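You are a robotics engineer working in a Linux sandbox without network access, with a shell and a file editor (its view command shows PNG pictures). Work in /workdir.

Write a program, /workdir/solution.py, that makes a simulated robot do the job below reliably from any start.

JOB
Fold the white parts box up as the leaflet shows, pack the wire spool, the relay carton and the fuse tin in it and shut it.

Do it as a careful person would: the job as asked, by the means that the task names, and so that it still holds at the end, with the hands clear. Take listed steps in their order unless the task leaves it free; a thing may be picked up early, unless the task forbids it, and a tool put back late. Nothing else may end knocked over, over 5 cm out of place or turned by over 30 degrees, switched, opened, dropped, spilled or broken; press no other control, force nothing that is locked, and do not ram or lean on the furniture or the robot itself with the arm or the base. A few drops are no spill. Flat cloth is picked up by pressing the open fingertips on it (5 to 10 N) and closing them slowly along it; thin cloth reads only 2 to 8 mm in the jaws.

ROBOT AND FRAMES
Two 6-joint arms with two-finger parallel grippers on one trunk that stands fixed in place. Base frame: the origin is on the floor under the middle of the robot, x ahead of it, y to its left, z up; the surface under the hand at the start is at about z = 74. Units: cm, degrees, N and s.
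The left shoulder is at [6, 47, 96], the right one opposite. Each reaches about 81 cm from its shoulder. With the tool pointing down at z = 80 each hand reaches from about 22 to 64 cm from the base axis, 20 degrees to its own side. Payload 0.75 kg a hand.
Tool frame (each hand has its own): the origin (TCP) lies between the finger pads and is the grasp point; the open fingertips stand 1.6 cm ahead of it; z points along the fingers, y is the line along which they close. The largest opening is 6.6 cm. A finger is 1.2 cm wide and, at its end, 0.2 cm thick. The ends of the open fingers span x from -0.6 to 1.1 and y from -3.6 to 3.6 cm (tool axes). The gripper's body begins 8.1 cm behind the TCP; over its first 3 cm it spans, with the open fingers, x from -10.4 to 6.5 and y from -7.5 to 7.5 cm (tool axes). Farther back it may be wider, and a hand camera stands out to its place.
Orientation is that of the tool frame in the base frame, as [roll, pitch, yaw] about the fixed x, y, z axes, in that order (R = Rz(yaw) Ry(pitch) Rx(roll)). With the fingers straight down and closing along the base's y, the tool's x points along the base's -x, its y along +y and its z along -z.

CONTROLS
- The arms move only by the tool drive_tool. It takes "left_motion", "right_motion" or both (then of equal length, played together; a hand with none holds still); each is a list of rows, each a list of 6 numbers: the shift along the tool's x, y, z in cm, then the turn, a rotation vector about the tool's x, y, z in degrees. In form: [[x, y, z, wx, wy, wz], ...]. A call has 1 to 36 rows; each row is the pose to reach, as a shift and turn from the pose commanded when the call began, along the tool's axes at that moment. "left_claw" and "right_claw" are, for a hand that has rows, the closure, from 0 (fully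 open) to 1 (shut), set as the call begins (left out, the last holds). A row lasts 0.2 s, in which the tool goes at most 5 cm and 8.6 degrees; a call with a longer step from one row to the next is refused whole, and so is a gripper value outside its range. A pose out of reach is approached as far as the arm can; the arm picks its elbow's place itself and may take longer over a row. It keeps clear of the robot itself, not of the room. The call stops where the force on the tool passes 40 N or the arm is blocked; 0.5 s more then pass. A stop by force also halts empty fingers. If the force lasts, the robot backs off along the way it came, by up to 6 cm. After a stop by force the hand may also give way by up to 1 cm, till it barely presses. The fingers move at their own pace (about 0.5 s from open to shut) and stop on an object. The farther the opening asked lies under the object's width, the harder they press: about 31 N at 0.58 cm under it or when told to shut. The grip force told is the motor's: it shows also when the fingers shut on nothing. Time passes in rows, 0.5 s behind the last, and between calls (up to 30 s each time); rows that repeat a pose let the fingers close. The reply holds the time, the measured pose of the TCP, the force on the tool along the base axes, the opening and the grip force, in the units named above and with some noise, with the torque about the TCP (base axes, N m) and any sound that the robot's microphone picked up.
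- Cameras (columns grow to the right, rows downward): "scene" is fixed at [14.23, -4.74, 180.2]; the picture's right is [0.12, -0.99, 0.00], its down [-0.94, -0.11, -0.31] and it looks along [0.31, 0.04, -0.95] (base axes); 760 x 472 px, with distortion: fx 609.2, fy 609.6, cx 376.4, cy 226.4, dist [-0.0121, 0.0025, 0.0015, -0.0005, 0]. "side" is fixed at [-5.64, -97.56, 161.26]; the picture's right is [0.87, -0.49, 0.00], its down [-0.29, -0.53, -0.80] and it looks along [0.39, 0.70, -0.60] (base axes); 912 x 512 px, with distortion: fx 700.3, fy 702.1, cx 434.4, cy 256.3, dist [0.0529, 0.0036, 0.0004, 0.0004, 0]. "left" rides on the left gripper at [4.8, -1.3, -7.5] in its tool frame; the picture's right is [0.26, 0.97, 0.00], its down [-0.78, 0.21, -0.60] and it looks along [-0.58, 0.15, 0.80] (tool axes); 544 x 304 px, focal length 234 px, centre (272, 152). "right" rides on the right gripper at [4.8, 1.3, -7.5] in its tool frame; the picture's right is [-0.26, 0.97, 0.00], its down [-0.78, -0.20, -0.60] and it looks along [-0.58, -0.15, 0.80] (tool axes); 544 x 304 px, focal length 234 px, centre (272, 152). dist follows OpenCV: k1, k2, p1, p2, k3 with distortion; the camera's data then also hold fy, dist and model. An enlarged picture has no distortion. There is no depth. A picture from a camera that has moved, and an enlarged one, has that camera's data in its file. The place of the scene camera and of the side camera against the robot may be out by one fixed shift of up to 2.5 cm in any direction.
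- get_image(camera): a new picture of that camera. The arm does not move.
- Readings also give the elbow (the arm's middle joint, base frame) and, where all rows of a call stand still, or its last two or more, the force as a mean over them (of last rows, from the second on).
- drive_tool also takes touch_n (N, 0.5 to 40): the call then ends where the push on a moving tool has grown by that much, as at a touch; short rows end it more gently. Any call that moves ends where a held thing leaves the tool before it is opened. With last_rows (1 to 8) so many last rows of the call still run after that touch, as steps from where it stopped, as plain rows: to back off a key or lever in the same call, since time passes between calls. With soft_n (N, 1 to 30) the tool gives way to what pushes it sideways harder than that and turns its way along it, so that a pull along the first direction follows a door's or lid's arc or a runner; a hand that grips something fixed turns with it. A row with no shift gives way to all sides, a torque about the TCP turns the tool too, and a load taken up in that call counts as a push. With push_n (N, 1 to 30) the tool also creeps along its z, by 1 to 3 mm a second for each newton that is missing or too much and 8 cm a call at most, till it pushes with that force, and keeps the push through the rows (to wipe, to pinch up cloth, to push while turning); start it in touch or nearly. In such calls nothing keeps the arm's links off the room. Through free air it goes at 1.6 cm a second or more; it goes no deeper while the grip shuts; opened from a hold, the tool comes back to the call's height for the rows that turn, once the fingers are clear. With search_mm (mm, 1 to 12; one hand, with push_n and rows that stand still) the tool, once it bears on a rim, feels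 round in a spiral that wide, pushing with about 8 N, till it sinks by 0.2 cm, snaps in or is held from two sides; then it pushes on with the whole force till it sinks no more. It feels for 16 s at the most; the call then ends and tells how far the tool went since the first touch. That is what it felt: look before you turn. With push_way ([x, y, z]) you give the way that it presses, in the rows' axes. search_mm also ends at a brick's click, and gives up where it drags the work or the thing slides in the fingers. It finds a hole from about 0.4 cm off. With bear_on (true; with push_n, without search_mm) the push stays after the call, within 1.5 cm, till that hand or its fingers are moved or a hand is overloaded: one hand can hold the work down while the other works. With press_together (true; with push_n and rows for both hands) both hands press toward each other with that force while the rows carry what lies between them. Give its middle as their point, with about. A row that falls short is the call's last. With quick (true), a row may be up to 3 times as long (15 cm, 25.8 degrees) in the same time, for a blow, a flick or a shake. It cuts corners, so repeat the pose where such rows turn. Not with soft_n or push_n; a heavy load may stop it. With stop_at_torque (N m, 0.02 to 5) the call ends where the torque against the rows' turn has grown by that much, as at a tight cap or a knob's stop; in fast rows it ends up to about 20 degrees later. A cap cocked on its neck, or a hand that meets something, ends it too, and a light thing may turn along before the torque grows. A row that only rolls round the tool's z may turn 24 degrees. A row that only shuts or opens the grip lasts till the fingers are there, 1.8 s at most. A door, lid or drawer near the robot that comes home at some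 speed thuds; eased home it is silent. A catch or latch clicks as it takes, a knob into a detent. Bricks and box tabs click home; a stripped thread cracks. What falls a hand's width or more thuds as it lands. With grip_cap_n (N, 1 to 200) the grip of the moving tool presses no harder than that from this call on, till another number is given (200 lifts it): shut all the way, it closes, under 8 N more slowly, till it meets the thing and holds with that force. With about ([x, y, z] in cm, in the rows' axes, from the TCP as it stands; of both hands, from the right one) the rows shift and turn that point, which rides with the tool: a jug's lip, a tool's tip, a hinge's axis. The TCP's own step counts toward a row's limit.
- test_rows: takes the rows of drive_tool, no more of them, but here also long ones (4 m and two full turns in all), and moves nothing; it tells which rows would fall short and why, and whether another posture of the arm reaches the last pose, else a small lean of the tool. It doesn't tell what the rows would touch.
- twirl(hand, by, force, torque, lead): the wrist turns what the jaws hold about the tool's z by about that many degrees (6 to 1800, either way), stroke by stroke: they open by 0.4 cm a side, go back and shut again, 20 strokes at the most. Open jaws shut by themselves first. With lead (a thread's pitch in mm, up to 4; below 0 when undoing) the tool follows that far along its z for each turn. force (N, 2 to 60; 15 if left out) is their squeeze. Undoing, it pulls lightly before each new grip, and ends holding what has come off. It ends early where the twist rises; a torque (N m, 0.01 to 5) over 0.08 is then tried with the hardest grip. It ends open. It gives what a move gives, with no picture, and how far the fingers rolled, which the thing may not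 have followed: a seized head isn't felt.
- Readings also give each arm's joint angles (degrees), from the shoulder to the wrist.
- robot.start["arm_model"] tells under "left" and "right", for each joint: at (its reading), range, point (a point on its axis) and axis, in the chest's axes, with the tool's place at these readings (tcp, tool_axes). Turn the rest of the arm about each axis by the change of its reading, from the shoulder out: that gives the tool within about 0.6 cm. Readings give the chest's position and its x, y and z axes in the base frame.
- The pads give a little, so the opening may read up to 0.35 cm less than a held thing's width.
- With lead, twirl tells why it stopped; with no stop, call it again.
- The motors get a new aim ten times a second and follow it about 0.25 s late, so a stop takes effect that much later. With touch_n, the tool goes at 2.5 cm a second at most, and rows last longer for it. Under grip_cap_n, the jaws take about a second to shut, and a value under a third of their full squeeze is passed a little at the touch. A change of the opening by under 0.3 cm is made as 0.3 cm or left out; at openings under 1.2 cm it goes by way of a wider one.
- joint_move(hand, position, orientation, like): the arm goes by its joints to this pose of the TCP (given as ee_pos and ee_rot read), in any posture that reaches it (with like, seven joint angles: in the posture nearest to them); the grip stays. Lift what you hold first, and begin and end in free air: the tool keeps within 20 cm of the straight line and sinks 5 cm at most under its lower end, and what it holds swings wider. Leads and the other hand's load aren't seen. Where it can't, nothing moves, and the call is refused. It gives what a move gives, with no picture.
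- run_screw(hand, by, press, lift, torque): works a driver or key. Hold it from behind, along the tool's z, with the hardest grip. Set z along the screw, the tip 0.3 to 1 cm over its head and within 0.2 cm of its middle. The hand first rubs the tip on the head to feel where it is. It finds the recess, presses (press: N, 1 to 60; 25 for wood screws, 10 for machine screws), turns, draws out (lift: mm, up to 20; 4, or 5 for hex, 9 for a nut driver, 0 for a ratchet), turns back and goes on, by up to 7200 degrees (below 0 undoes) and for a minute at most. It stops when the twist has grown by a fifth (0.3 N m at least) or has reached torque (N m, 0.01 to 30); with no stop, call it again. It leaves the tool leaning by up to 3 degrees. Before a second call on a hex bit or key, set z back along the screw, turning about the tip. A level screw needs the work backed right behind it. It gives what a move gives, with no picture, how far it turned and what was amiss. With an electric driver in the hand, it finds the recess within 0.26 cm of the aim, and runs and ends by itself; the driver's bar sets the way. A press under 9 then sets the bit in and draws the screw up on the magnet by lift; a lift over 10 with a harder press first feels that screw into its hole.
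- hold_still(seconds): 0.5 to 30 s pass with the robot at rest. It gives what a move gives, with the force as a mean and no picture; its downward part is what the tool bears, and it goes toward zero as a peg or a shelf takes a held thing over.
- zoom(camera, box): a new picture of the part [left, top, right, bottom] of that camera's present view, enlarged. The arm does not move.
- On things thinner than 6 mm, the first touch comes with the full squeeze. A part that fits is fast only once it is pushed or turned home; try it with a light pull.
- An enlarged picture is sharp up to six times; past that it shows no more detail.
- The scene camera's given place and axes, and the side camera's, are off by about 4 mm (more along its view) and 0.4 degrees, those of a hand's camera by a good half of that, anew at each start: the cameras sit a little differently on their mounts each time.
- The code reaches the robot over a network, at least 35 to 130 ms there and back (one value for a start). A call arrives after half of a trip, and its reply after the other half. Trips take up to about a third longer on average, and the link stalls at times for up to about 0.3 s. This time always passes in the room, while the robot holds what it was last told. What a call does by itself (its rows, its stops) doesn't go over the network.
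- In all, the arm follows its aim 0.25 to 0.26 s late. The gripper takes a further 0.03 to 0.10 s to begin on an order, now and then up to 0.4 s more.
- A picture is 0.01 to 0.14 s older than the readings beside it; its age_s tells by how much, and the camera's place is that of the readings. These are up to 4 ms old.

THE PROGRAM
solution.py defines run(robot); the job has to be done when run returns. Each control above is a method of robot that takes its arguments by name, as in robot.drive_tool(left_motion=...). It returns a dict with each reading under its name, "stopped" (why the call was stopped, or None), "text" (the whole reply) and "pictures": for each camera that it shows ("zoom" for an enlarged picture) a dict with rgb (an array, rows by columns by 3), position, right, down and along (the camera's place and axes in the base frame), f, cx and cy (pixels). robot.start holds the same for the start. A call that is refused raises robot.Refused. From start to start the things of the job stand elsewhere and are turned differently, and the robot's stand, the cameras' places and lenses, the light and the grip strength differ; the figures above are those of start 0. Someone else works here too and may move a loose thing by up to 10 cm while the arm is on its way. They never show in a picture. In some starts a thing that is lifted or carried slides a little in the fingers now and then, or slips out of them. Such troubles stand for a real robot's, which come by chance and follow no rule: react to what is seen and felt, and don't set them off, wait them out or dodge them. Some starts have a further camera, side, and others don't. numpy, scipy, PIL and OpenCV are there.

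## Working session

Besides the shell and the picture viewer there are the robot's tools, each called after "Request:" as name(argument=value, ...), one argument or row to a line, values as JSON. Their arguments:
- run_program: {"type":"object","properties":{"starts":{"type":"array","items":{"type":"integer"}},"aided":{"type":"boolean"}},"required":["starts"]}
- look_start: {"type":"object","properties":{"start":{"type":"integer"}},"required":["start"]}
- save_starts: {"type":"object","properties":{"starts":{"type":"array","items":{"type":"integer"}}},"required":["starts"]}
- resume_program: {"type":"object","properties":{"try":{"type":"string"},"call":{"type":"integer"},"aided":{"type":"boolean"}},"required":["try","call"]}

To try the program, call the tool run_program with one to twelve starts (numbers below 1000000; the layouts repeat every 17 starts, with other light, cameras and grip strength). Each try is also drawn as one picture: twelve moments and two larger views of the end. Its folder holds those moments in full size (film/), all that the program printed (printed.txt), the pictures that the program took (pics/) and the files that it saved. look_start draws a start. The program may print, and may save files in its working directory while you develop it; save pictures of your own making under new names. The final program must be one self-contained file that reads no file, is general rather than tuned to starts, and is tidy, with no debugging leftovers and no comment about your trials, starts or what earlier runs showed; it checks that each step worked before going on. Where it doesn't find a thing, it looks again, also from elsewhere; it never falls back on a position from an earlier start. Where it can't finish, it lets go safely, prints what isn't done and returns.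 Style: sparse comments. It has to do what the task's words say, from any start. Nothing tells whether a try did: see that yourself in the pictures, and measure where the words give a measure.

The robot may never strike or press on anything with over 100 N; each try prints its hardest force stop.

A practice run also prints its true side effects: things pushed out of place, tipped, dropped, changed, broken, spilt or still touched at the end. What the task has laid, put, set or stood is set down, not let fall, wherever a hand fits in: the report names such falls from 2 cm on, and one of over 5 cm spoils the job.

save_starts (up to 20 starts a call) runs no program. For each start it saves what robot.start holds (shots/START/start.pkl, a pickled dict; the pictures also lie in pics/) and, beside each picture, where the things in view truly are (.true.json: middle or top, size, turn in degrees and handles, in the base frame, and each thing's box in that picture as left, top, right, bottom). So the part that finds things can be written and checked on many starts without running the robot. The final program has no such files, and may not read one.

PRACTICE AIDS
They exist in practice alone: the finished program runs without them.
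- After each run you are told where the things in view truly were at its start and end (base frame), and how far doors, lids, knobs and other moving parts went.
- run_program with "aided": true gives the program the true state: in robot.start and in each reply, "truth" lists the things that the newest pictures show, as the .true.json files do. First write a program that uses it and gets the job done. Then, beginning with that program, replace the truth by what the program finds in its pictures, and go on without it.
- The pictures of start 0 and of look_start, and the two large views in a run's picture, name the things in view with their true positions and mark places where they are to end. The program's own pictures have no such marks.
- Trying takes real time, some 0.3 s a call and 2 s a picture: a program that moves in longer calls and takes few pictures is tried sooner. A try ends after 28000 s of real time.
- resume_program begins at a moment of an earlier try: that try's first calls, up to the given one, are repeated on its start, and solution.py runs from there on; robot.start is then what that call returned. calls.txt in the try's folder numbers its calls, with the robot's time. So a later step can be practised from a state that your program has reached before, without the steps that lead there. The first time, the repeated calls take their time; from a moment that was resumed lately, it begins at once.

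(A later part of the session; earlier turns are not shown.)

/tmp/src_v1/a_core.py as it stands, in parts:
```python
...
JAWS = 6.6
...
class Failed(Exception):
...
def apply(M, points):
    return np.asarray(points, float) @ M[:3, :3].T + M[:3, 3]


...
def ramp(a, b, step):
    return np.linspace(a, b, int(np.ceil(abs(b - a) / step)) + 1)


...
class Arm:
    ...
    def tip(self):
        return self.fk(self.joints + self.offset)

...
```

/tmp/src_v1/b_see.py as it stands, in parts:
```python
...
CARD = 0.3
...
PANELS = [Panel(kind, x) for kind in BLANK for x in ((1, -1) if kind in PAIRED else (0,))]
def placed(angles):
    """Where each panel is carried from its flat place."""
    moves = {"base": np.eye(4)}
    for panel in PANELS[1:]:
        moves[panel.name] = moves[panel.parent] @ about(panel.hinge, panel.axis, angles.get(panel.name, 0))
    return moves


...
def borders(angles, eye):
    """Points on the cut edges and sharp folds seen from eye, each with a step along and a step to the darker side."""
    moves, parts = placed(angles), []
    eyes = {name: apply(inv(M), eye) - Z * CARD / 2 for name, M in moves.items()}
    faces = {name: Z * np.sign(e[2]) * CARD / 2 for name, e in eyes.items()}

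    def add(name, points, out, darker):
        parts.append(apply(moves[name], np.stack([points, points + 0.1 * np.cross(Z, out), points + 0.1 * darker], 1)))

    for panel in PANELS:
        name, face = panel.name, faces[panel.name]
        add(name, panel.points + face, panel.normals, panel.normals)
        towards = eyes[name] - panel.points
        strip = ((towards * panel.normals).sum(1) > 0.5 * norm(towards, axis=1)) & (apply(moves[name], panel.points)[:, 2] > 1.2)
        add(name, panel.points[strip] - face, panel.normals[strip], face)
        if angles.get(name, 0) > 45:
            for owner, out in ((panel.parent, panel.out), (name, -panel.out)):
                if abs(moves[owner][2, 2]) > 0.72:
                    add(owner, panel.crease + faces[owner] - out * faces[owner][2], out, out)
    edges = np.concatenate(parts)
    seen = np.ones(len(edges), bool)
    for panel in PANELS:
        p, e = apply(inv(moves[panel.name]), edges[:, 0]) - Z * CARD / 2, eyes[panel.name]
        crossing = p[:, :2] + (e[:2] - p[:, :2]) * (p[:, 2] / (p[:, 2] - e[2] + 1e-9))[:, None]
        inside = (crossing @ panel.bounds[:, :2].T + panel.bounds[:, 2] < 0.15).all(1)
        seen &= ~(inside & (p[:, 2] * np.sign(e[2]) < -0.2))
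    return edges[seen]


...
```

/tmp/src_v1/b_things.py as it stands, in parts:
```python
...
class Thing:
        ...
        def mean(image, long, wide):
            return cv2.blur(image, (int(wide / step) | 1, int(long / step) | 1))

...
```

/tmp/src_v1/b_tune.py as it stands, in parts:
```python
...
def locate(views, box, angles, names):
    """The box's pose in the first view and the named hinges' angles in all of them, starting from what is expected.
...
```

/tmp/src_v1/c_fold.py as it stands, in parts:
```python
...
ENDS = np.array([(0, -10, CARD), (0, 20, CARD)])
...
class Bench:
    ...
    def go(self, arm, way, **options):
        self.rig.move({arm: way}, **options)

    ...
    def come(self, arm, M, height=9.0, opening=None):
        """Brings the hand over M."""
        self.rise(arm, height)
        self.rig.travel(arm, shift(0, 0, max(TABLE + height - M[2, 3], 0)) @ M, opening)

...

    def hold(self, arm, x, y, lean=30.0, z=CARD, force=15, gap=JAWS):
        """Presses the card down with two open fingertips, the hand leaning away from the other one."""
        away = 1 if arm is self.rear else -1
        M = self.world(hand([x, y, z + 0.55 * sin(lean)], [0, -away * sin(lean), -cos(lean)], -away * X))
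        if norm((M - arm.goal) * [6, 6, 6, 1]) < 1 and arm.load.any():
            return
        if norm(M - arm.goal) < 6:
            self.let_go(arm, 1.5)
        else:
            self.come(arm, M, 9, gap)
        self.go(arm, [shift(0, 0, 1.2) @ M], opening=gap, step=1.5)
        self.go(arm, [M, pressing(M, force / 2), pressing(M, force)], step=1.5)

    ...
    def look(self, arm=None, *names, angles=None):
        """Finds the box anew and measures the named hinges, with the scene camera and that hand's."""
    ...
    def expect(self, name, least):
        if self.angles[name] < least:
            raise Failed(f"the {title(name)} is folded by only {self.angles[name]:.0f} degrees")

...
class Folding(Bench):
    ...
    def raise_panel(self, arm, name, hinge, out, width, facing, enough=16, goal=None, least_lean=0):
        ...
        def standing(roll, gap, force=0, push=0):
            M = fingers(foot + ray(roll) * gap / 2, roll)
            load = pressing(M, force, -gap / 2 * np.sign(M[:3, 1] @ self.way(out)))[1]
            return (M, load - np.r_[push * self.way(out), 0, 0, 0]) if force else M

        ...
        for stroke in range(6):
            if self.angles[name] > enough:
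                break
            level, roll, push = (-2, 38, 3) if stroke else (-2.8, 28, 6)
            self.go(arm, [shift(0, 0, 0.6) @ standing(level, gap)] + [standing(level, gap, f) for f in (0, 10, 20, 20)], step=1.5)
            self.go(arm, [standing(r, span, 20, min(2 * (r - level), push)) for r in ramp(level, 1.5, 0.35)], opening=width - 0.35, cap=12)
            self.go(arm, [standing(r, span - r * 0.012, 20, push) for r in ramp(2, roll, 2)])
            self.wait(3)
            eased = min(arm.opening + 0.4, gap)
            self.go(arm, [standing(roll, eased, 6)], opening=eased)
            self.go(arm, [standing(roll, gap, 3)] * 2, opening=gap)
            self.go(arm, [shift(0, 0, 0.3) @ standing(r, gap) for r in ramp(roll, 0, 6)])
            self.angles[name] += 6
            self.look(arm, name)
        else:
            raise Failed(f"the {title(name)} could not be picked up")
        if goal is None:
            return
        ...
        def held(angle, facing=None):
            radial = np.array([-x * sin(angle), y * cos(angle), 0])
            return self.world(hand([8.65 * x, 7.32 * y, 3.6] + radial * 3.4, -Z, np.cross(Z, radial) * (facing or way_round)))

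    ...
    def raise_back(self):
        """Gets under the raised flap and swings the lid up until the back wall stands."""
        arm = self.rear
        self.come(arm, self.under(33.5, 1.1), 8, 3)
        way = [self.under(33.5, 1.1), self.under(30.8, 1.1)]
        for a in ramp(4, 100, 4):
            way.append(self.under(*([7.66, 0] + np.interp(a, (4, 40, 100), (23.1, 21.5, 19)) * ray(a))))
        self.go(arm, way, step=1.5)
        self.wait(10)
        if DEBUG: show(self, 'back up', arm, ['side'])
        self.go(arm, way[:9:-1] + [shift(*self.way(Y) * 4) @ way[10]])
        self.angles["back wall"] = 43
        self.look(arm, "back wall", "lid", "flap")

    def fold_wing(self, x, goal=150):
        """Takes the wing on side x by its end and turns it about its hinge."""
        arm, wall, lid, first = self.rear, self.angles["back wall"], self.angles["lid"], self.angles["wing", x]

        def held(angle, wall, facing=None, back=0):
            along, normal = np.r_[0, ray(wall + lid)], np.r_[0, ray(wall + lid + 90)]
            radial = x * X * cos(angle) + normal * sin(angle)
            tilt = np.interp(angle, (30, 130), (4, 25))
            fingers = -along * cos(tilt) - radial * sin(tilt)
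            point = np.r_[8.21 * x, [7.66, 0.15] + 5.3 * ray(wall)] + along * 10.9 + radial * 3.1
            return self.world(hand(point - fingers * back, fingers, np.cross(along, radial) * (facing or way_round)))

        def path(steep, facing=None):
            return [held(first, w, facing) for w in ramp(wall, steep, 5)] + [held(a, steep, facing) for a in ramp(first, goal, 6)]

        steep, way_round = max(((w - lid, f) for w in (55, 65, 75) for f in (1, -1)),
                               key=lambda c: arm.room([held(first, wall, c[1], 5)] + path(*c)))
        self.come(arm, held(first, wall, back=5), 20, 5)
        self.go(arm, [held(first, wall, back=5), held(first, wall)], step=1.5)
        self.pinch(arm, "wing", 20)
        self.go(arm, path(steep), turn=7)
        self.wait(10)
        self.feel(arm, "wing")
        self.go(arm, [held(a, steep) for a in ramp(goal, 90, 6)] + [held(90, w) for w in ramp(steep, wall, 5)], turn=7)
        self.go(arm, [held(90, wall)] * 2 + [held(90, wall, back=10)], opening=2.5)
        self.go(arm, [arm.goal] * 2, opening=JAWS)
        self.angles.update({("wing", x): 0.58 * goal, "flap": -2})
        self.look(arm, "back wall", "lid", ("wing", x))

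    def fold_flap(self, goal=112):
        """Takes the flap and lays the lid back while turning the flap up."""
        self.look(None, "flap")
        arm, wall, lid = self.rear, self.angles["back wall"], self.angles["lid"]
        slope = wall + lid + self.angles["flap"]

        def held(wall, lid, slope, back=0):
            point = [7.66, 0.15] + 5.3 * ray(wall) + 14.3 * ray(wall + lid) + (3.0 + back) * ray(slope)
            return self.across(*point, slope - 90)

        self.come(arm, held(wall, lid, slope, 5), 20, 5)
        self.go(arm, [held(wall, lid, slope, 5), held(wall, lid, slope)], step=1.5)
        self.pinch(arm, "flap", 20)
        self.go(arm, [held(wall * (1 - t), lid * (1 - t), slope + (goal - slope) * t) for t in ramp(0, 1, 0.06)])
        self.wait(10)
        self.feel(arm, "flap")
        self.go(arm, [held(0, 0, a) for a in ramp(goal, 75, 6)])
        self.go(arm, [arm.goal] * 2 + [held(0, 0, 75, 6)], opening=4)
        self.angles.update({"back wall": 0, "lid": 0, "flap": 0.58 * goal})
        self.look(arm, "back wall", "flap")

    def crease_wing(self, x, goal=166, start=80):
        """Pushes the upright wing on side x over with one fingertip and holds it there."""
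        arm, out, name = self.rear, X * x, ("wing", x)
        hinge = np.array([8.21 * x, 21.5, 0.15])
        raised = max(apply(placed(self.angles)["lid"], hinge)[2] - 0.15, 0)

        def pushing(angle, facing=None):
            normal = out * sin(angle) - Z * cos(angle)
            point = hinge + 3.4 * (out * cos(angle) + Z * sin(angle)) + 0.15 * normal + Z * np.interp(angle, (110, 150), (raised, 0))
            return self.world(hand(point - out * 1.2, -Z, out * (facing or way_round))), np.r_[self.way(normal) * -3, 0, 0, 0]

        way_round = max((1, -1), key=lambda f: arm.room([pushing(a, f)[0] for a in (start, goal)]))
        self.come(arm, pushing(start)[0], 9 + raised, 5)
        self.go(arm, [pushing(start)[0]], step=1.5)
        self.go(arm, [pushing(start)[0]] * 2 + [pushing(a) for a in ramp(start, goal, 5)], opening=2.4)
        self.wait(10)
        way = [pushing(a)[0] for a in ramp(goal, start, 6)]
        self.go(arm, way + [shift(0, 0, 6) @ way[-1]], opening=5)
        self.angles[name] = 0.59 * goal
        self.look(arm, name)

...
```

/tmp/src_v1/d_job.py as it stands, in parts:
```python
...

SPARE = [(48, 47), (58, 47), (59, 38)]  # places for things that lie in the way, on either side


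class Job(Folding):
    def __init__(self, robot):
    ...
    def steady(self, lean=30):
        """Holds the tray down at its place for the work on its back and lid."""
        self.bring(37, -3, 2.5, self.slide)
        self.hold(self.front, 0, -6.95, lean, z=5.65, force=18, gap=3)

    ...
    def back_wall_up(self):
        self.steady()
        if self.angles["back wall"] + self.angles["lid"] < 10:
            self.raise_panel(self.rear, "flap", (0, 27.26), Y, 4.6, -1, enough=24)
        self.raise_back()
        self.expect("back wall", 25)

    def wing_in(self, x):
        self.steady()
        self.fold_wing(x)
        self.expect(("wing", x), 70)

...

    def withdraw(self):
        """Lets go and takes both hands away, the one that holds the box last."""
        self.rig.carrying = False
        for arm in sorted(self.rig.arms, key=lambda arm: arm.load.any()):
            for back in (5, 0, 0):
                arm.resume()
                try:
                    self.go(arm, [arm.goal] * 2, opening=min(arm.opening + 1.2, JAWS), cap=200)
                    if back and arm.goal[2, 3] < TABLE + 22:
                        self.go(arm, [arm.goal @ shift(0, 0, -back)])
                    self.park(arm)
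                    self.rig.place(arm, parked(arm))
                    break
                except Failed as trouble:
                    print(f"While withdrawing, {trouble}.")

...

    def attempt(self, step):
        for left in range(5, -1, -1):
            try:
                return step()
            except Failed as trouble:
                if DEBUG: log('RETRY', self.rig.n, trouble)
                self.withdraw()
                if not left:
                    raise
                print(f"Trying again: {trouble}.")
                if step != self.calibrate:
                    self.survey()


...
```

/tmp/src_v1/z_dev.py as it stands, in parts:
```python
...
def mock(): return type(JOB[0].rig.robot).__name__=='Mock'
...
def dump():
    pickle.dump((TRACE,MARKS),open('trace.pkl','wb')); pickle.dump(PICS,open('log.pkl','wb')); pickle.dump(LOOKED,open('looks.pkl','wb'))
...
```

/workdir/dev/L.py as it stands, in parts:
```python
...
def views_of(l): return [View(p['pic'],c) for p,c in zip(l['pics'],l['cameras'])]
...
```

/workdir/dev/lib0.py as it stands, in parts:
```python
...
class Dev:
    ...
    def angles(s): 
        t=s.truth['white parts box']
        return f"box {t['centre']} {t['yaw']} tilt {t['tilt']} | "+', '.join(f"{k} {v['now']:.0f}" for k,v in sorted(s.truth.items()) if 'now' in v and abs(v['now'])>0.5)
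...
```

View /workdir/v/m.png

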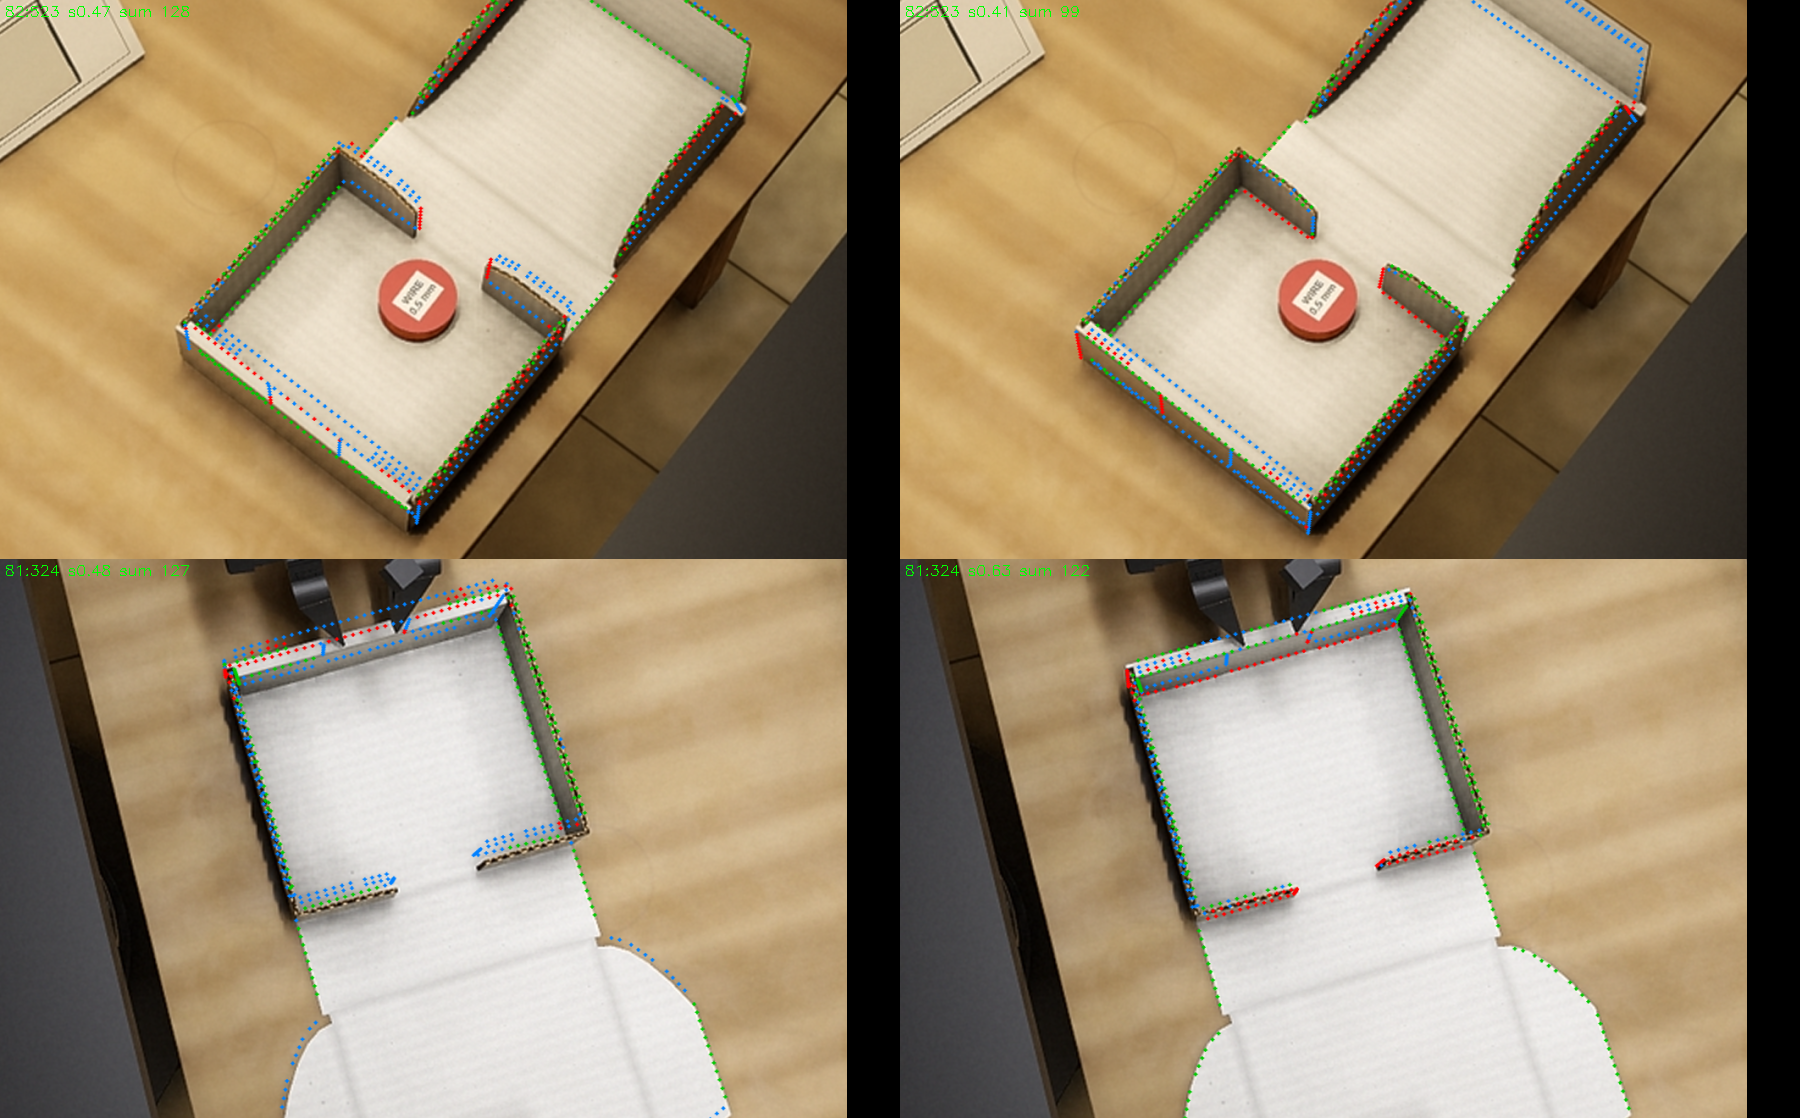

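```bash
cd /workdir/dev; cat > w27.py <<'E'
"""variants of borders on the recorded looks"""
from L import *
exec(open('/workdir/src/c_fold.py').read())
def err(b,T): return 9 if b is None else norm(apply(b,ENDS)-apply(T,ENDS),axis=1).max()
V=sys.argv[1]
def borders(angles, eye):
    moves, parts, shaded = placed(angles), [], []
    eyes = {name: apply(inv(M), eye) - Z * CARD / 2 for name, M in moves.items()}
    faces = {name: Z * np.sign(e[2]) * CARD / 2 for name, e in eyes.items()}
    def add(name, points, out, darker, sh=False):
        parts.append(apply(moves[name], np.stack([points, points + 0.1 * np.cross(Z, out), points + 0.1 * darker], 1)))
        shaded.append(np.zeros(len(points),bool)|sh)
    for panel in PANELS:
        name, face = panel.name, faces[panel.name]
        towards = eyes[name] - panel.points
        height=apply(moves[name], panel.points)[:, 2]
        strip = ((towards * panel.normals).sum(1) > 0.5 * norm(towards, axis=1)) & (height > 1.2)
        up=abs(moves[name][2,2])<0.5
        low=up&(panel.normals@moves[name][2,:3]<-0.7)&(height<1)
        if V=='A': add(name,(panel.points+face)[~low],panel.normals[~low],panel.normals[~low])
        elif V=='B': add(name,panel.points+face,panel.normals,panel.normals*np.where(low,-1,1)[:,None])
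        else: add(name, panel.points + face, panel.normals, panel.normals, up&~strip)
        add(name, panel.points[strip] - face, panel.normals[strip], face)
        if angles.get(name, 0) > 45:
            for owner, out in ((panel.parent, panel.out), (name, -panel.out)):
                if abs(moves[owner][2, 2]) > 0.72:
                    add(owner, panel.crease + faces[owner] - out * faces[owner][2], out, out)
    edges = np.concatenate(parts); shaded=np.concatenate(shaded)
    seen = np.ones(len(edges), bool); flip=np.zeros(len(edges),bool)
    for panel in PANELS:
        p, e = apply(inv(moves[panel.name]), edges[:, 0]) - Z * CARD / 2, eyes[panel.name]
        crossing = p[:, :2] + (e[:2] - p[:, :2]) * (p[:, 2] / (p[:, 2] - e[2] + 1e-9))[:, None]
        inside = (crossing @ panel.bounds[:, :2].T + panel.bounds[:, 2] < 0.15).all(1)
        seen &= ~(inside & (p[:, 2] * np.sign(e[2]) < -0.2))
        if abs(moves[panel.name][2,2])>0.72: flip|=inside&shaded
    if V=='C': edges[flip,2]=2*edges[flip,0]-edges[flip,2]
    if V=='D': seen&=~flip
    return edges[seen]
bad,good=pickle.load(open('/tmp/hard.pkl','rb')); R=[]
for l in bad+good:
    s,b,A=locate(views_of(l),l['box'],l['angles'],l['names'])
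    ae=[abs(A[n]-l['true_angles'][n]) for n in l['names'] if A and n in l['fresh'] and n in l['true_angles']]
    R.append((l['run'],l['n'],s,err(b,l['true_box']),max(ae,default=0)))
pickle.dump(R,open(f'/tmp/w27{V}.pkl','wb'))
for nm,r in (('bad',R[:len(bad)]),('good',R[len(bad):])):
    s,e,a=np.array([x[2:] for x in r]).T
    print(V,nm,'support %.3f'%s.mean(),'median e %.2f'%np.median(e),'e>.45',(e>.45).sum(),'e>.7',(e>.7).sum(),'e>2',(e>2).sum(),'angle>10',(a>10).sum(),'angle>20',(a>20).sum())
E
export OMP_NUM_THREADS=1 OPENBLAS_NUM_THREADS=1
time (python3 w27.py 0 & python3 w27.py C; wait)
```

```text
Still running in the background as job /tmp/bash_jobs.1000/9b07e3bbb8b2 (pid 14229).
```

```bash
cd /tmp/bash_jobs.1000/9b07e3bbb8b2; cat stdout stderr; cat rc 2>/dev/null; ps aux | grep w27 | head; cmp /workdir/solution.py /tmp/final_v1.py && echo same
```

```text
C bad support 0.514 median e 0.61 e>.45 115 e>.7 38 e>2 14 angle>10 7 angle>20 1
C good support 0.727 median e 0.16 e>.45 0 e>.7 0 e>2 0 angle>10 2 angle>20 1
0 bad support 0.514 median e 0.61 e>.45 115 e>.7 38 e>2 14 angle>10 7 angle>20 1
0 good support 0.727 median e 0.16 e>.45 0 e>.7 0 e>2 0 angle>10 2 angle>20 1

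real	12m52.539s
user	24m50.113s
sys	0m29.487s
0
agent    14259  0.0  0.0   4320  2588 ?        S    22:55   0:00 grep w27
same
```

```bash
cd /workdir/dev; python3 - <<'E'
s=open('w27.py').read()
s=s.replace("bad,good=pickle.load(open('/tmp/hard.pkl','rb')); R=[]","import L; L.borders=borders\nbad,good=pickle.load(open('/tmp/hard.pkl','rb')); R=[]\nR0=pickle.load(open('/tmp/w270.pkl','rb')); keep=[r[3]<2 for r in R0]\nnb=len(bad); idx=[i for i in range(0,nb,2) if keep[i]]; idg=list(range(nb,len(R0),3)); allp=bad+good; bad=[allp[i] for i in idx]; good=[allp[i] for i in idg]; R0=[R0[i] for i in idx+idg]")
s=s.replace("for nm,r in (('bad',R[:len(bad)]),('good',R[len(bad):])):","for nm,r in (('bad0',R0[:len(bad)]),('bad',R[:len(bad)]),('good0',R0[len(bad):]),('good',R[len(bad):])):")
s=s.replace("f'/tmp/w27{V}.pkl'","f'/tmp/w27s{V}.pkl'")
open('w27.py','w').write(s)
E
python3 - <<'E'
import pickle
R=pickle.load(open('/tmp/w270.pkl','rb'))
from collections import defaultdict
D=defaultdict(list)
for r in R[:119]: D[r[0]].append(f"{r[1]}:{r[3]:.1f}")
for k,v in D.items(): print(k,' '.join(v))
E
export OMP_NUM_THREADS=1 OPENBLAS_NUM_THREADS=1
time (python3 w27.py B & python3 w27.py C; wait)
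```

```text
060_start18 469:0.8
060_start19 475:0.5
060_start28 160:0.5 170:0.5 220:0.5 230:0.5 240:0.5 290:0.5 336:0.5 348:0.6 359:0.5 360:0.5 370:0.5 379:0.5 387:0.5 423:0.5 438:0.7 459:1.0 472:0.5
060_start37 475:0.8 503:9.0 512:3.5 523:9.0 532:9.0 543:9.0 552:9.0 563:9.0 572:9.0 583:9.0
060_start39 247:0.2 364:0.8 373:0.8 441:0.6 444:0.5 467:0.5
062_start42 356:0.6
062_start45 124:0.5 271:0.5 278:0.5 304:0.5 309:0.5 319:0.5 329:0.5 339:0.5 362:0.6 363:0.6 373:0.6 382:0.7 390:0.7 393:0.7 411:0.6 426:0.6 443:0.6 456:0.6 464:0.5
062_start46 471:0.4
062_start48 376:0.5 486:9.0 494:9.0 497:9.0 501:9.0
062_start49 289:0.5 384:0.5 477:0.6
062_start53 345:0.5 365:0.5
062_start54 490:0.3
063_start57 484:0.5
063_start58 308:0.6
063_start59 486:0.2
063_start60 477:0.5
063_start62 247:0.6 262:0.6 269:0.6 280:0.5 284:0.5 295:0.5 300:0.5 310:0.5 320:0.5 330:0.5 342:0.5 372:0.6 380:0.6 385:0.6 400:0.6 401:0.6 420:0.6 421:0.6 438:0.6 439:0.6 456:0.6 457:0.6 470:0.5 478:0.5
063_start67 480:0.5
063_start68 74:1.5
065_start76 474:0.7
065_start81 324:0.8 354:0.7 364:0.7 374:0.6 416:0.8 424:0.8
065_start82 405:0.7 411:0.7 425:0.6 435:0.7 441:9.0 485:0.8 493:0.8 506:0.7 523:0.8 524:0.8 541:0.8 542:0.8 559:1.1 560:0.8
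065_start83 405:0.5
C bad0 support 0.591 median e 0.56 e>.45 51 e>.7 12 e>2 0 angle>10 3 angle>20 0
C bad support 0.642 median e 0.51 e>.45 34 e>.7 4 e>2 0 angle>10 4 angle>20 1
C good0 support 0.719 median e 0.19 e>.45 0 e>.7 0 e>2 0 angle>10 1 angle>20 0
C good support 0.750 median e 0.19 e>.45 0 e>.7 0 e>2 0 angle>10 1 angle>20 0
B bad0 support 0.591 median e 0.56 e>.45 51 e>.7 12 e>2 0 angle>10 3 angle>20 0
B bad support 0.636 median e 0.50 e>.45 37 e>.7 4 e>2 0 angle>10 3 angle>20 1
B good0 support 0.719 median e 0.19 e>.45 0 e>.7 0 e>2 0 angle>10 1 angle>20 0
B good support 0.750 median e 0.19 e>.45 0 e>.7 0 e>2 0 angle>10 0 angle>20 0
real	5m15.579s
user	9m47.439s
sys	0m10.037s
```

```bash
cd /workdir/dev; python3 - <<'E'
import pickle
R0={r[:2]:r for r in pickle.load(open('/tmp/w270.pkl','rb'))}
B=pickle.load(open('/tmp/w27sB.pkl','rb')); C=pickle.load(open('/tmp/w27sC.pkl','rb'))
bad,good=pickle.load(open('/tmp/hard.pkl','rb')); N={(l['run'],l['n']):l['names'] for l in bad+good}
for b,c in zip(B,C):
    a=R0[b[:2]]
    if max(a[3],b[3],c[3])>0.7 or max(a[4],b[4],c[4])>9: print(b[0][-11:],b[1],' | '.join('s%.2f e%.2f a%.0f'%x[2:] for x in (a,b,c)),N[b[:2]])
E
```

```text
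060_start18 469 s0.46 e0.77 a12 | s0.45 e0.75 a12 | s0.41 e0.72 a20 ('lid', 'flap')
060_start28 336 s0.48 e0.47 a17 | s0.54 e0.50 a16 | s0.55 e0.51 a16 ('back wall', 'lid', 'flap')
060_start28 438 s0.48 e0.71 a0 | s0.58 e0.71 a0 | s0.57 e0.74 a0 ()
060_start39 364 s0.50 e0.80 a0 | s0.59 e0.22 a0 | s0.60 e0.21 a0 ('back wall', 'flap')
062_start45 390 s0.49 e0.71 a3 | s0.52 e0.70 a3 | s0.54 e0.69 a1 (('wing', 1),)
062_start48 376 s0.43 e0.55 a12 | s0.66 e0.10 a10 | s0.59 e0.08 a19 ('back wall', 'lid', 'flap')
063_start68 74 s0.52 e1.54 a0 | s0.52 e1.54 a0 | s0.52 e1.54 a0 ()
065_start81 324 s0.48 e0.76 a2 | s0.73 e0.23 a0 | s0.74 e0.23 a0 ('flap',)
065_start81 416 s0.44 e0.83 a0 | s0.62 e0.19 a0 | s0.64 e0.21 a2 (('wing', -1),)
065_start82 405 s0.50 e0.72 a9 | s0.54 e0.09 a43 | s0.51 e0.11 a33 ['back wall', 'lid', ('wing', 1), ('wing', -1)]
065_start82 425 s0.49 e0.61 a5 | s0.47 e0.77 a0 | s0.48 e0.85 a0 ('back wall', 'lid', ('wing', -1))
065_start82 493 s0.49 e0.77 a0 | s0.50 e0.10 a0 | s0.50 e0.11 a0 (('wing', -1),)
065_start82 523 s0.47 e0.77 a0 | s0.44 e0.19 a0 | s0.45 e0.18 a0 ()
065_start82 541 s0.47 e0.77 a0 | s0.43 e0.19 a0 | s0.45 e0.19 a0 ()
065_start82 559 s0.41 e1.09 a0 | s0.43 e0.07 a0 | s0.43 e0.10 a0 ()
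062_start42 183 s0.78 e0.08 a3 | s0.81 e0.07 a3 | s0.77 e0.07 a11 (('front ear', 1), ('back ear', 1), ('side', 1))
062_start47 193 s0.73 e0.02 a16 | s0.75 e0.03 a4 | s0.76 e0.02 a4 (('front ear', 1), ('back ear', 1), ('side', 1))
```

```bash
cd /workdir; python3 - <<'E'
import re
def sub(f,a,b):
    s=open(f).read(); assert s.count(a)==1,(f,a,s.count(a)); open(f,'w').write(s.replace(a,b))
B='src/b_see.py'; C='src/c_fold.py'; D='src/d_job.py'
sub(B,'''        add(name, panel.points + face, panel.normals, panel.normals)
        towards = eyes[name] - panel.points
        strip = ((towards * panel.normals).sum(1) > 0.5 * norm(towards, axis=1)) & (apply(moves[name], panel.points)[:, 2] > 1.2)
''','''        towards, heights = eyes[name] - panel.points, apply(moves[name], panel.points)[:, 2]
        foot = (panel.normals @ moves[name][2, :3] < -0.7) & (heights < 1)  # a wall is darker than the floor it stands on
        add(name, panel.points + face, panel.normals, panel.normals * np.where(foot, -1, 1)[:, None])
        strip = ((towards * panel.normals).sum(1) > 0.5 * norm(towards, axis=1)) & (heights > 1.2)
''')
sub(C,'''            eased = min(arm.opening + 0.4, gap)
''','''            self.go(arm, [standing(roll, span - roll * 0.012, 10)] * 2)
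            eased = min(arm.opening + 0.4, gap)
''')
sub(C,'''    def fold_wing(self, x, goal=150):
        """Takes the wing on side x by its end and turns it about its hinge."""''','''    def fold_wing(self, x, goal=112):
        """Takes the wing on side x by its end and turns it up, as far as the fingers keep clear of the flap."""''')
sub(C,"tilt = np.interp(angle, (30, 130), (4, 25))","tilt = np.interp(angle, (20, 100), (4, 26))")
sub(C,'''ramp(goal, 90, 6)] + [held(90, w) for w in ramp(steep, wall, 5)], turn=7)
        self.go(arm, [held(90, wall)] * 2 + [held(90, wall, back=10)], opening=2.5)
        self.go(arm, [arm.goal] * 2, opening=JAWS)
        self.angles.update({("wing", x): 0.58 * goal, "flap": -2})
''','''ramp(goal, 68, 6)] + [held(68, w) for w in ramp(steep, wall, 5)], turn=7)
        self.go(arm, [held(68, wall)] * 2 + [held(68, wall, back=10)], opening=2.5)
        self.go(arm, [arm.goal] * 2, opening=JAWS)
        self.angles["wing", x] = 0.58 * goal
''')
sub(C,'''        slope = wall + lid + self.angles["flap"]
''','''        slope = wall + lid + np.clip(self.angles["flap"], 10, 50)
''')
sub(C,"self.come(arm, held(wall, lid, slope, 5), 20, 5)","self.come(arm, held(wall, lid, slope, 5), 20, 5.6)")
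sub(C,'''    def crease_wing(self, x, goal=166, start=80):
        """Pushes the upright wing''','''    def crease_wing(self, x, goal=166, start=55):
        """Pushes the raised wing''')
sub(C,"way = [pushing(a)[0] for a in ramp(goal, start, 6)]","way = [pushing(a)[0] for a in ramp(goal, 80, 6)]")
sub(C,'''        self.look(arm, "back wall", "lid", "flap")

    def fold_wing''','''        self.look(arm, "back wall", "lid")

    def fold_wing''')
sub(D,'''["lid"] < 10:
''','''["lid"] < 10:
            self.angles.update({"back wall": 0, "lid": 0})
''')
sub(D,'self.expect(("wing", x), 70)','self.expect(("wing", x), 47)')
E
grep -n "leaflet" -r start0/pics/*.json | head -3; ls v | head -30; ls dev/mock.py; sed -n 1,80p dev/mock.py
```

```text
a.png
bad2.png
bad6.png
blank.png
leaf.png
m.png
m0.png
m1.png
dev/mock.py
"""kinematic stand-in for the robot: checks rows, limits, wrist flips and clearances; vision is replaced by what is expected"""
import sys,pickle,numpy as np,json,glob,os
os.makedirs('/tmp/mock'+sys.argv[1],exist_ok=True); os.chdir('/tmp/mock'+sys.argv[1]); exec(open('/workdir/solution.py').read())
class Mock:
    class Refused(Exception): pass
    def __init__(s,n):
        s.start=pickle.load(open(f'/workdir/shots/{n}/start.pkl','rb')); s.a={h:Arm(h,s.start) for h in ('left','right')}
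        s.q={h:a.joints.copy() for h,a in s.a.items()}; s.c={h:a.read for h,a in s.a.items()}; s.op={h:6.6 for h in s.a}; s.n=0; s.t=0; s.hist=[]; s.width=0
        s.T={t['name']:t for f in glob.glob(f'/workdir/shots/{n}/pics/*.true.json') for t in json.load(open(f))['things']}
    def reply(s):
        s.n+=1; r=dict(text='heard: click' if any(abs(o-1.5)<0.01 for o in s.op.values()) else '',stopped=None,time_s=round(s.t,1),pictures={})
        for h,a in s.a.items():
            q=s.q[h]+a.sag(s.q[h])[0]; M=a.fk(q)@UNTIP
            r.update({h+'_ee_pos':M[:3,3],h+'_ee_rot':Rotation.from_matrix(M[:3,:3]).as_euler('xyz',degrees=True),h+'_joint angles':np.insert(q,2,0),h+'_ft_force':[0,0,0],h+'_moment':[0,0,0],h+'_opening':max(s.op[h],s.width,0.86),h+'_gripper_force':0})
        return r
    def joint_move(s,hand,position,orientation,like):
        s.c[hand]=pose(Rotation.from_euler('xyz',orientation,degrees=True).as_matrix(),position); s.q[hand]=s.a[hand].ik(s.c[hand]@TIP,np.delete(like,2)); return s.reply()
    def drive_tool(s,**k):
        n=max(len(k.get(h+'_motion',[])) for h in s.a); C=dict(s.c); s.t+=0.2*n+0.8
        where='/'.join(f.name for f in traceback.extract_stack()[4:] if f.name not in('go','move','_logged','call','drive_tool','travel','attempt','<lambda>'))
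        for i in range(n):
            for h,a in s.a.items():
                if h+'_motion' not in k: continue
                r=k[h+'_motion'][i]; M=C[h]@pose(Rotation.from_rotvec(r[3:],degrees=True).as_matrix(),r[:3]); q=a.ik(M@TIP,s.q[h])
                if q is None: print('MOCK reach',where,h,M[:3,3]); continue
                if np.abs(q-s.q[h]).max()>22 or abs(q[4])<10 or q[2]<14.5: print('MOCK fast/singular',where,h,q.round(0))
                s.q[h]=q; s.c[h]=M
                if h+'_claw' in k: s.op[h]=6.6*(1-k[h+'_claw'])
            s.hist.append((where,{h:s.q[h].copy() for h in s.a}))
        return s.reply()
    def hold_still(s,seconds): s.t+=seconds; return s.reply()
def body(a,q):
    M,p,_=a.chain(q+a.sag(q)[0]); P=[]
    for z,r in ((-3,1.3),(-5.5,2.8),(-13,3),(-17,3),(-21.5,4)): P.append([*apply(M,[0,0,z]),r])
    for y in (-6,-3,0,3,6): P.append([*apply(M,[-0.5,y,-10.2]),2.0])
    P.append([*apply(M,[5.3,-1.3*a.side,-9.6]),1.5])
    for x in (-5,-8.8): P.append([*apply(M,[x,0,-13.1]),2.6])
    for t in (0.25,0.5,0.75,1): P.append([*(p[3]+(p[2]-p[3])*t),3.5])
    return np.array(P)
def tp(t): return pose(rot(Z,t['yaw']),[*t['centre'][:2],TABLE])
def m_look(job,arm=None,*names,**k):
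    for n in names:
        if n in (('side',1),('side',-1),'inner wall','flap') and job.angles['back wall']==0 and 0<job.angles[n]<17: job.angles[n]+=3
def m_cal(job):
    for a in job.rig.arms: job.rig.place(a,parked(a))
    for a in job.rig.arms:
        for q in LOOKS: job.rig.travel(a,a.fk(q),JAWS)
        job.park(a)
    job.set_box(tp(m.T['white parts box']))
def m_search(job,wanted,avoid=()):
    for a in job.rig.arms: job.park(a)
    for t in wanted: t.pose=t.last=getattr(t,'last',tp(m.T[t.name]))
def m_find(job,t,views,*a):
    view,middle,_=views[0]
    m.width=t.size[1]; t.score=1; A=[a for a in JOB[0].rig.arms if a.name==view][0]
    if norm(t.last[:2,3]-middle[:2])>0.1: x=A.goal[:3,0]; t.last=pose(rot(Z,np.degrees(np.arctan2(x[1],x[0]))),[*middle[:2],TABLE]); m.width=0
    return t.last
_pull=Job.pull
def m_pull(job,arm,t): print('PULL',t.name); s=t.last[:3,3]; t.last=shift(*8*unit([42-s[0],38*arm.side-s[1],0]))@t.last; _pull(job,arm,t)
Thing.shows=lambda t,*a:(setattr(m,'width',0),True)[1]; Job.look=m_look; Job.calibrate=m_cal; Job.search=m_search; Job.sight=m_find; Eyes.hand=lambda e,a:a.name; Job.survey=lambda j:print('SURVEY'); Job.pull=m_pull
class _V:
    def coloured(s,p): return 0
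Eyes.scene=lambda e,*a:_V()
exec(open('/workdir/dev/mock_more.py').read())
for n in sys.argv[1:]:
    m=Mock(int(n)); JOB.clear(); TRACE.clear(); run(m); w={}
    for where,q in m.hist:
        A,B=[body(m.a[h],q[h]) for h in m.a]; AB=np.vstack([A,B])
        g=(np.linalg.norm(A[:,None,:3]-B[None,:,:3],axis=2)-A[:,None,3]-B[None,:,3]).min()
        for k,v in (('hands',g-1.0),('table',min((P[2:,2]-P[2:,3]-74).min() for P in (A,B))+0.3),('platform',(np.hypot(np.maximum(AB[:,0]-16,0),np.maximum(AB[:,2]-83.3,0))-AB[:,3]).min()-1.5),('leaflet',(61-AB[:,0]-AB[:,3]+0.3*(AB[:,2]-74))[np.abs(AB[:,1])<33].min(initial=9)),('wall',60-(AB[:,1]+AB[:,3]).max())):
            if v<0: w[k+':'+where]=min(w.get(k+':'+where,0),round(float(v),1))
    print(n,'calls',m.n,'time',round(m.t),w)
```

```bash
cd /workdir; python3 - <<'E'
def sub(f,a,b):
    s=open(f).read(); assert s.count(a)==1,(f,a,s.count(a)); open(f,'w').write(s.replace(a,b))
D='src/d_job.py'
sub(D,'''on either side

''','''on either side
RIM = (0, -6.95, 5.65)  # the top of the front wall

''')
sub(D,"self.hold(self.front, 0, -6.95, lean, z=5.65, force=18, gap=3)","self.hold(self.front, *RIM, lean=lean, force=18, gap=3)")
sub('src/c_fold.py',"def hold(self, arm, x, y, lean=30.0, z=CARD, force=15, gap=JAWS):","def hold(self, arm, x, y, z=CARD, lean=30.0, force=15, gap=JAWS):")
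sub(D,'''    def withdraw(self):
        """Lets go and takes both hands away, the one that holds the box last."""
        self.rig.carrying = False
        for arm in sorted(self.rig.arms, key=lambda arm: arm.load.any()):''','''    def withdraw(self, arms):
        """Lets go and takes the hands away, the one that holds the box last."""
        self.rig.carrying = False
        for arm in sorted(arms, key=lambda arm: arm.load.any()):''')
sub(D,'''    def attempt(self, step):
''','''    def attempt(self, step):
        """Repeats a step that fails; every other time, a hand that keeps the tray from tipping stays on it."""
''')
sub(D,'''                self.withdraw()
''','''                steadying = left % 2 and norm(self.front.tip()[:3, 3] - apply(self.box, RIM)) < 1.2
                self.withdraw([self.rear] if steadying else self.rig.arms)
''')
E
grep -n "\.hold(" src/*.py
cat > src/y_state.py <<'E'
STATE=[]
_wing_in=Job.wing_in; _INJ=[]
def _inj(self,x):
    _wing_in(self,x)
    if x==1 and not _INJ and not mock() and int(self.rig.robot.start['left_ee_pos'][0]*100)%2: _INJ.append(1); raise Failed('injected')
Job.wing_in=_inj
E
dev/mk; export OMP_NUM_THREADS=1 OPENBLAS_NUM_THREADS=1; time dev/mockall
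```

```text
src/d_job.py:203:        self.hold(self.front, *RIM, lean=lean, force=18, gap=3)
src/d_job.py:209:            self.hold(self.rear, -1.5 * x, 6.5)
src/d_job.py:219:        self.hold(self.rear, 0, 10)
src/d_job.py:229:        self.hold(self.rear, 0, 4, force=20)
SURVEY
0 calls 324 time 969 {}
SURVEY
1 calls 335 time 997 {'table:back_wall_up/raise_back': 0}
SURVEY
2 calls 337 time 991 {'leaflet:pack/carry/approach/come': -0.6, 'leaflet:pack/set_aside/carry/approach/come': -1.1, 'leaflet:pack/set_aside/carry': -3.4}
SURVEY
3 calls 346 time 1021 {}
SURVEY
4 calls 346 time 1018 {'table:back_wall_up/raise_back': 0}
SURVEY
5 calls 337 time 1003 {'leaflet:pack/carry/approach/come': -2.2, 'leaflet:pack/set_aside/carry/approach/come': -4.2, 'leaflet:pack/set_aside/carry': -6.3}
SURVEY
6 calls 346 time 1030 {'table:back_wall_up/raise_back': 0}
SURVEY
7 calls 327 time 973 {'table:back_wall_up/raise_back': 0, 'leaflet:pack/carry/approach/come': -1.6, 'leaflet:pack/set_aside/carry/approach/come': -2.5, 'leaflet:pack/set_aside/carry': -4.0}
SURVEY
8 calls 334 time 986 {'table:back_wall_up/raise_back': 0}
SURVEY
9 calls 334 time 993 {}
SURVEY
10 calls 334 time 990 {}
SURVEY
11 calls 323 time 965 {}
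SURVEY
12 calls 346 time 1017 {'table:back_wall_up/raise_back': 0}
SURVEY
13 calls 347 time 1033 {'table:back_wall_up/raise_back': 0}
SURVEY
14 calls 334 time 984 {}
SURVEY
15 calls 334 time 983 {}
SURVEY
16 calls 334 time 996 {'table:back_wall_up/raise_back': 0}
real	2m48.398s
user	5m8.677s
sys	0m0.689s
```

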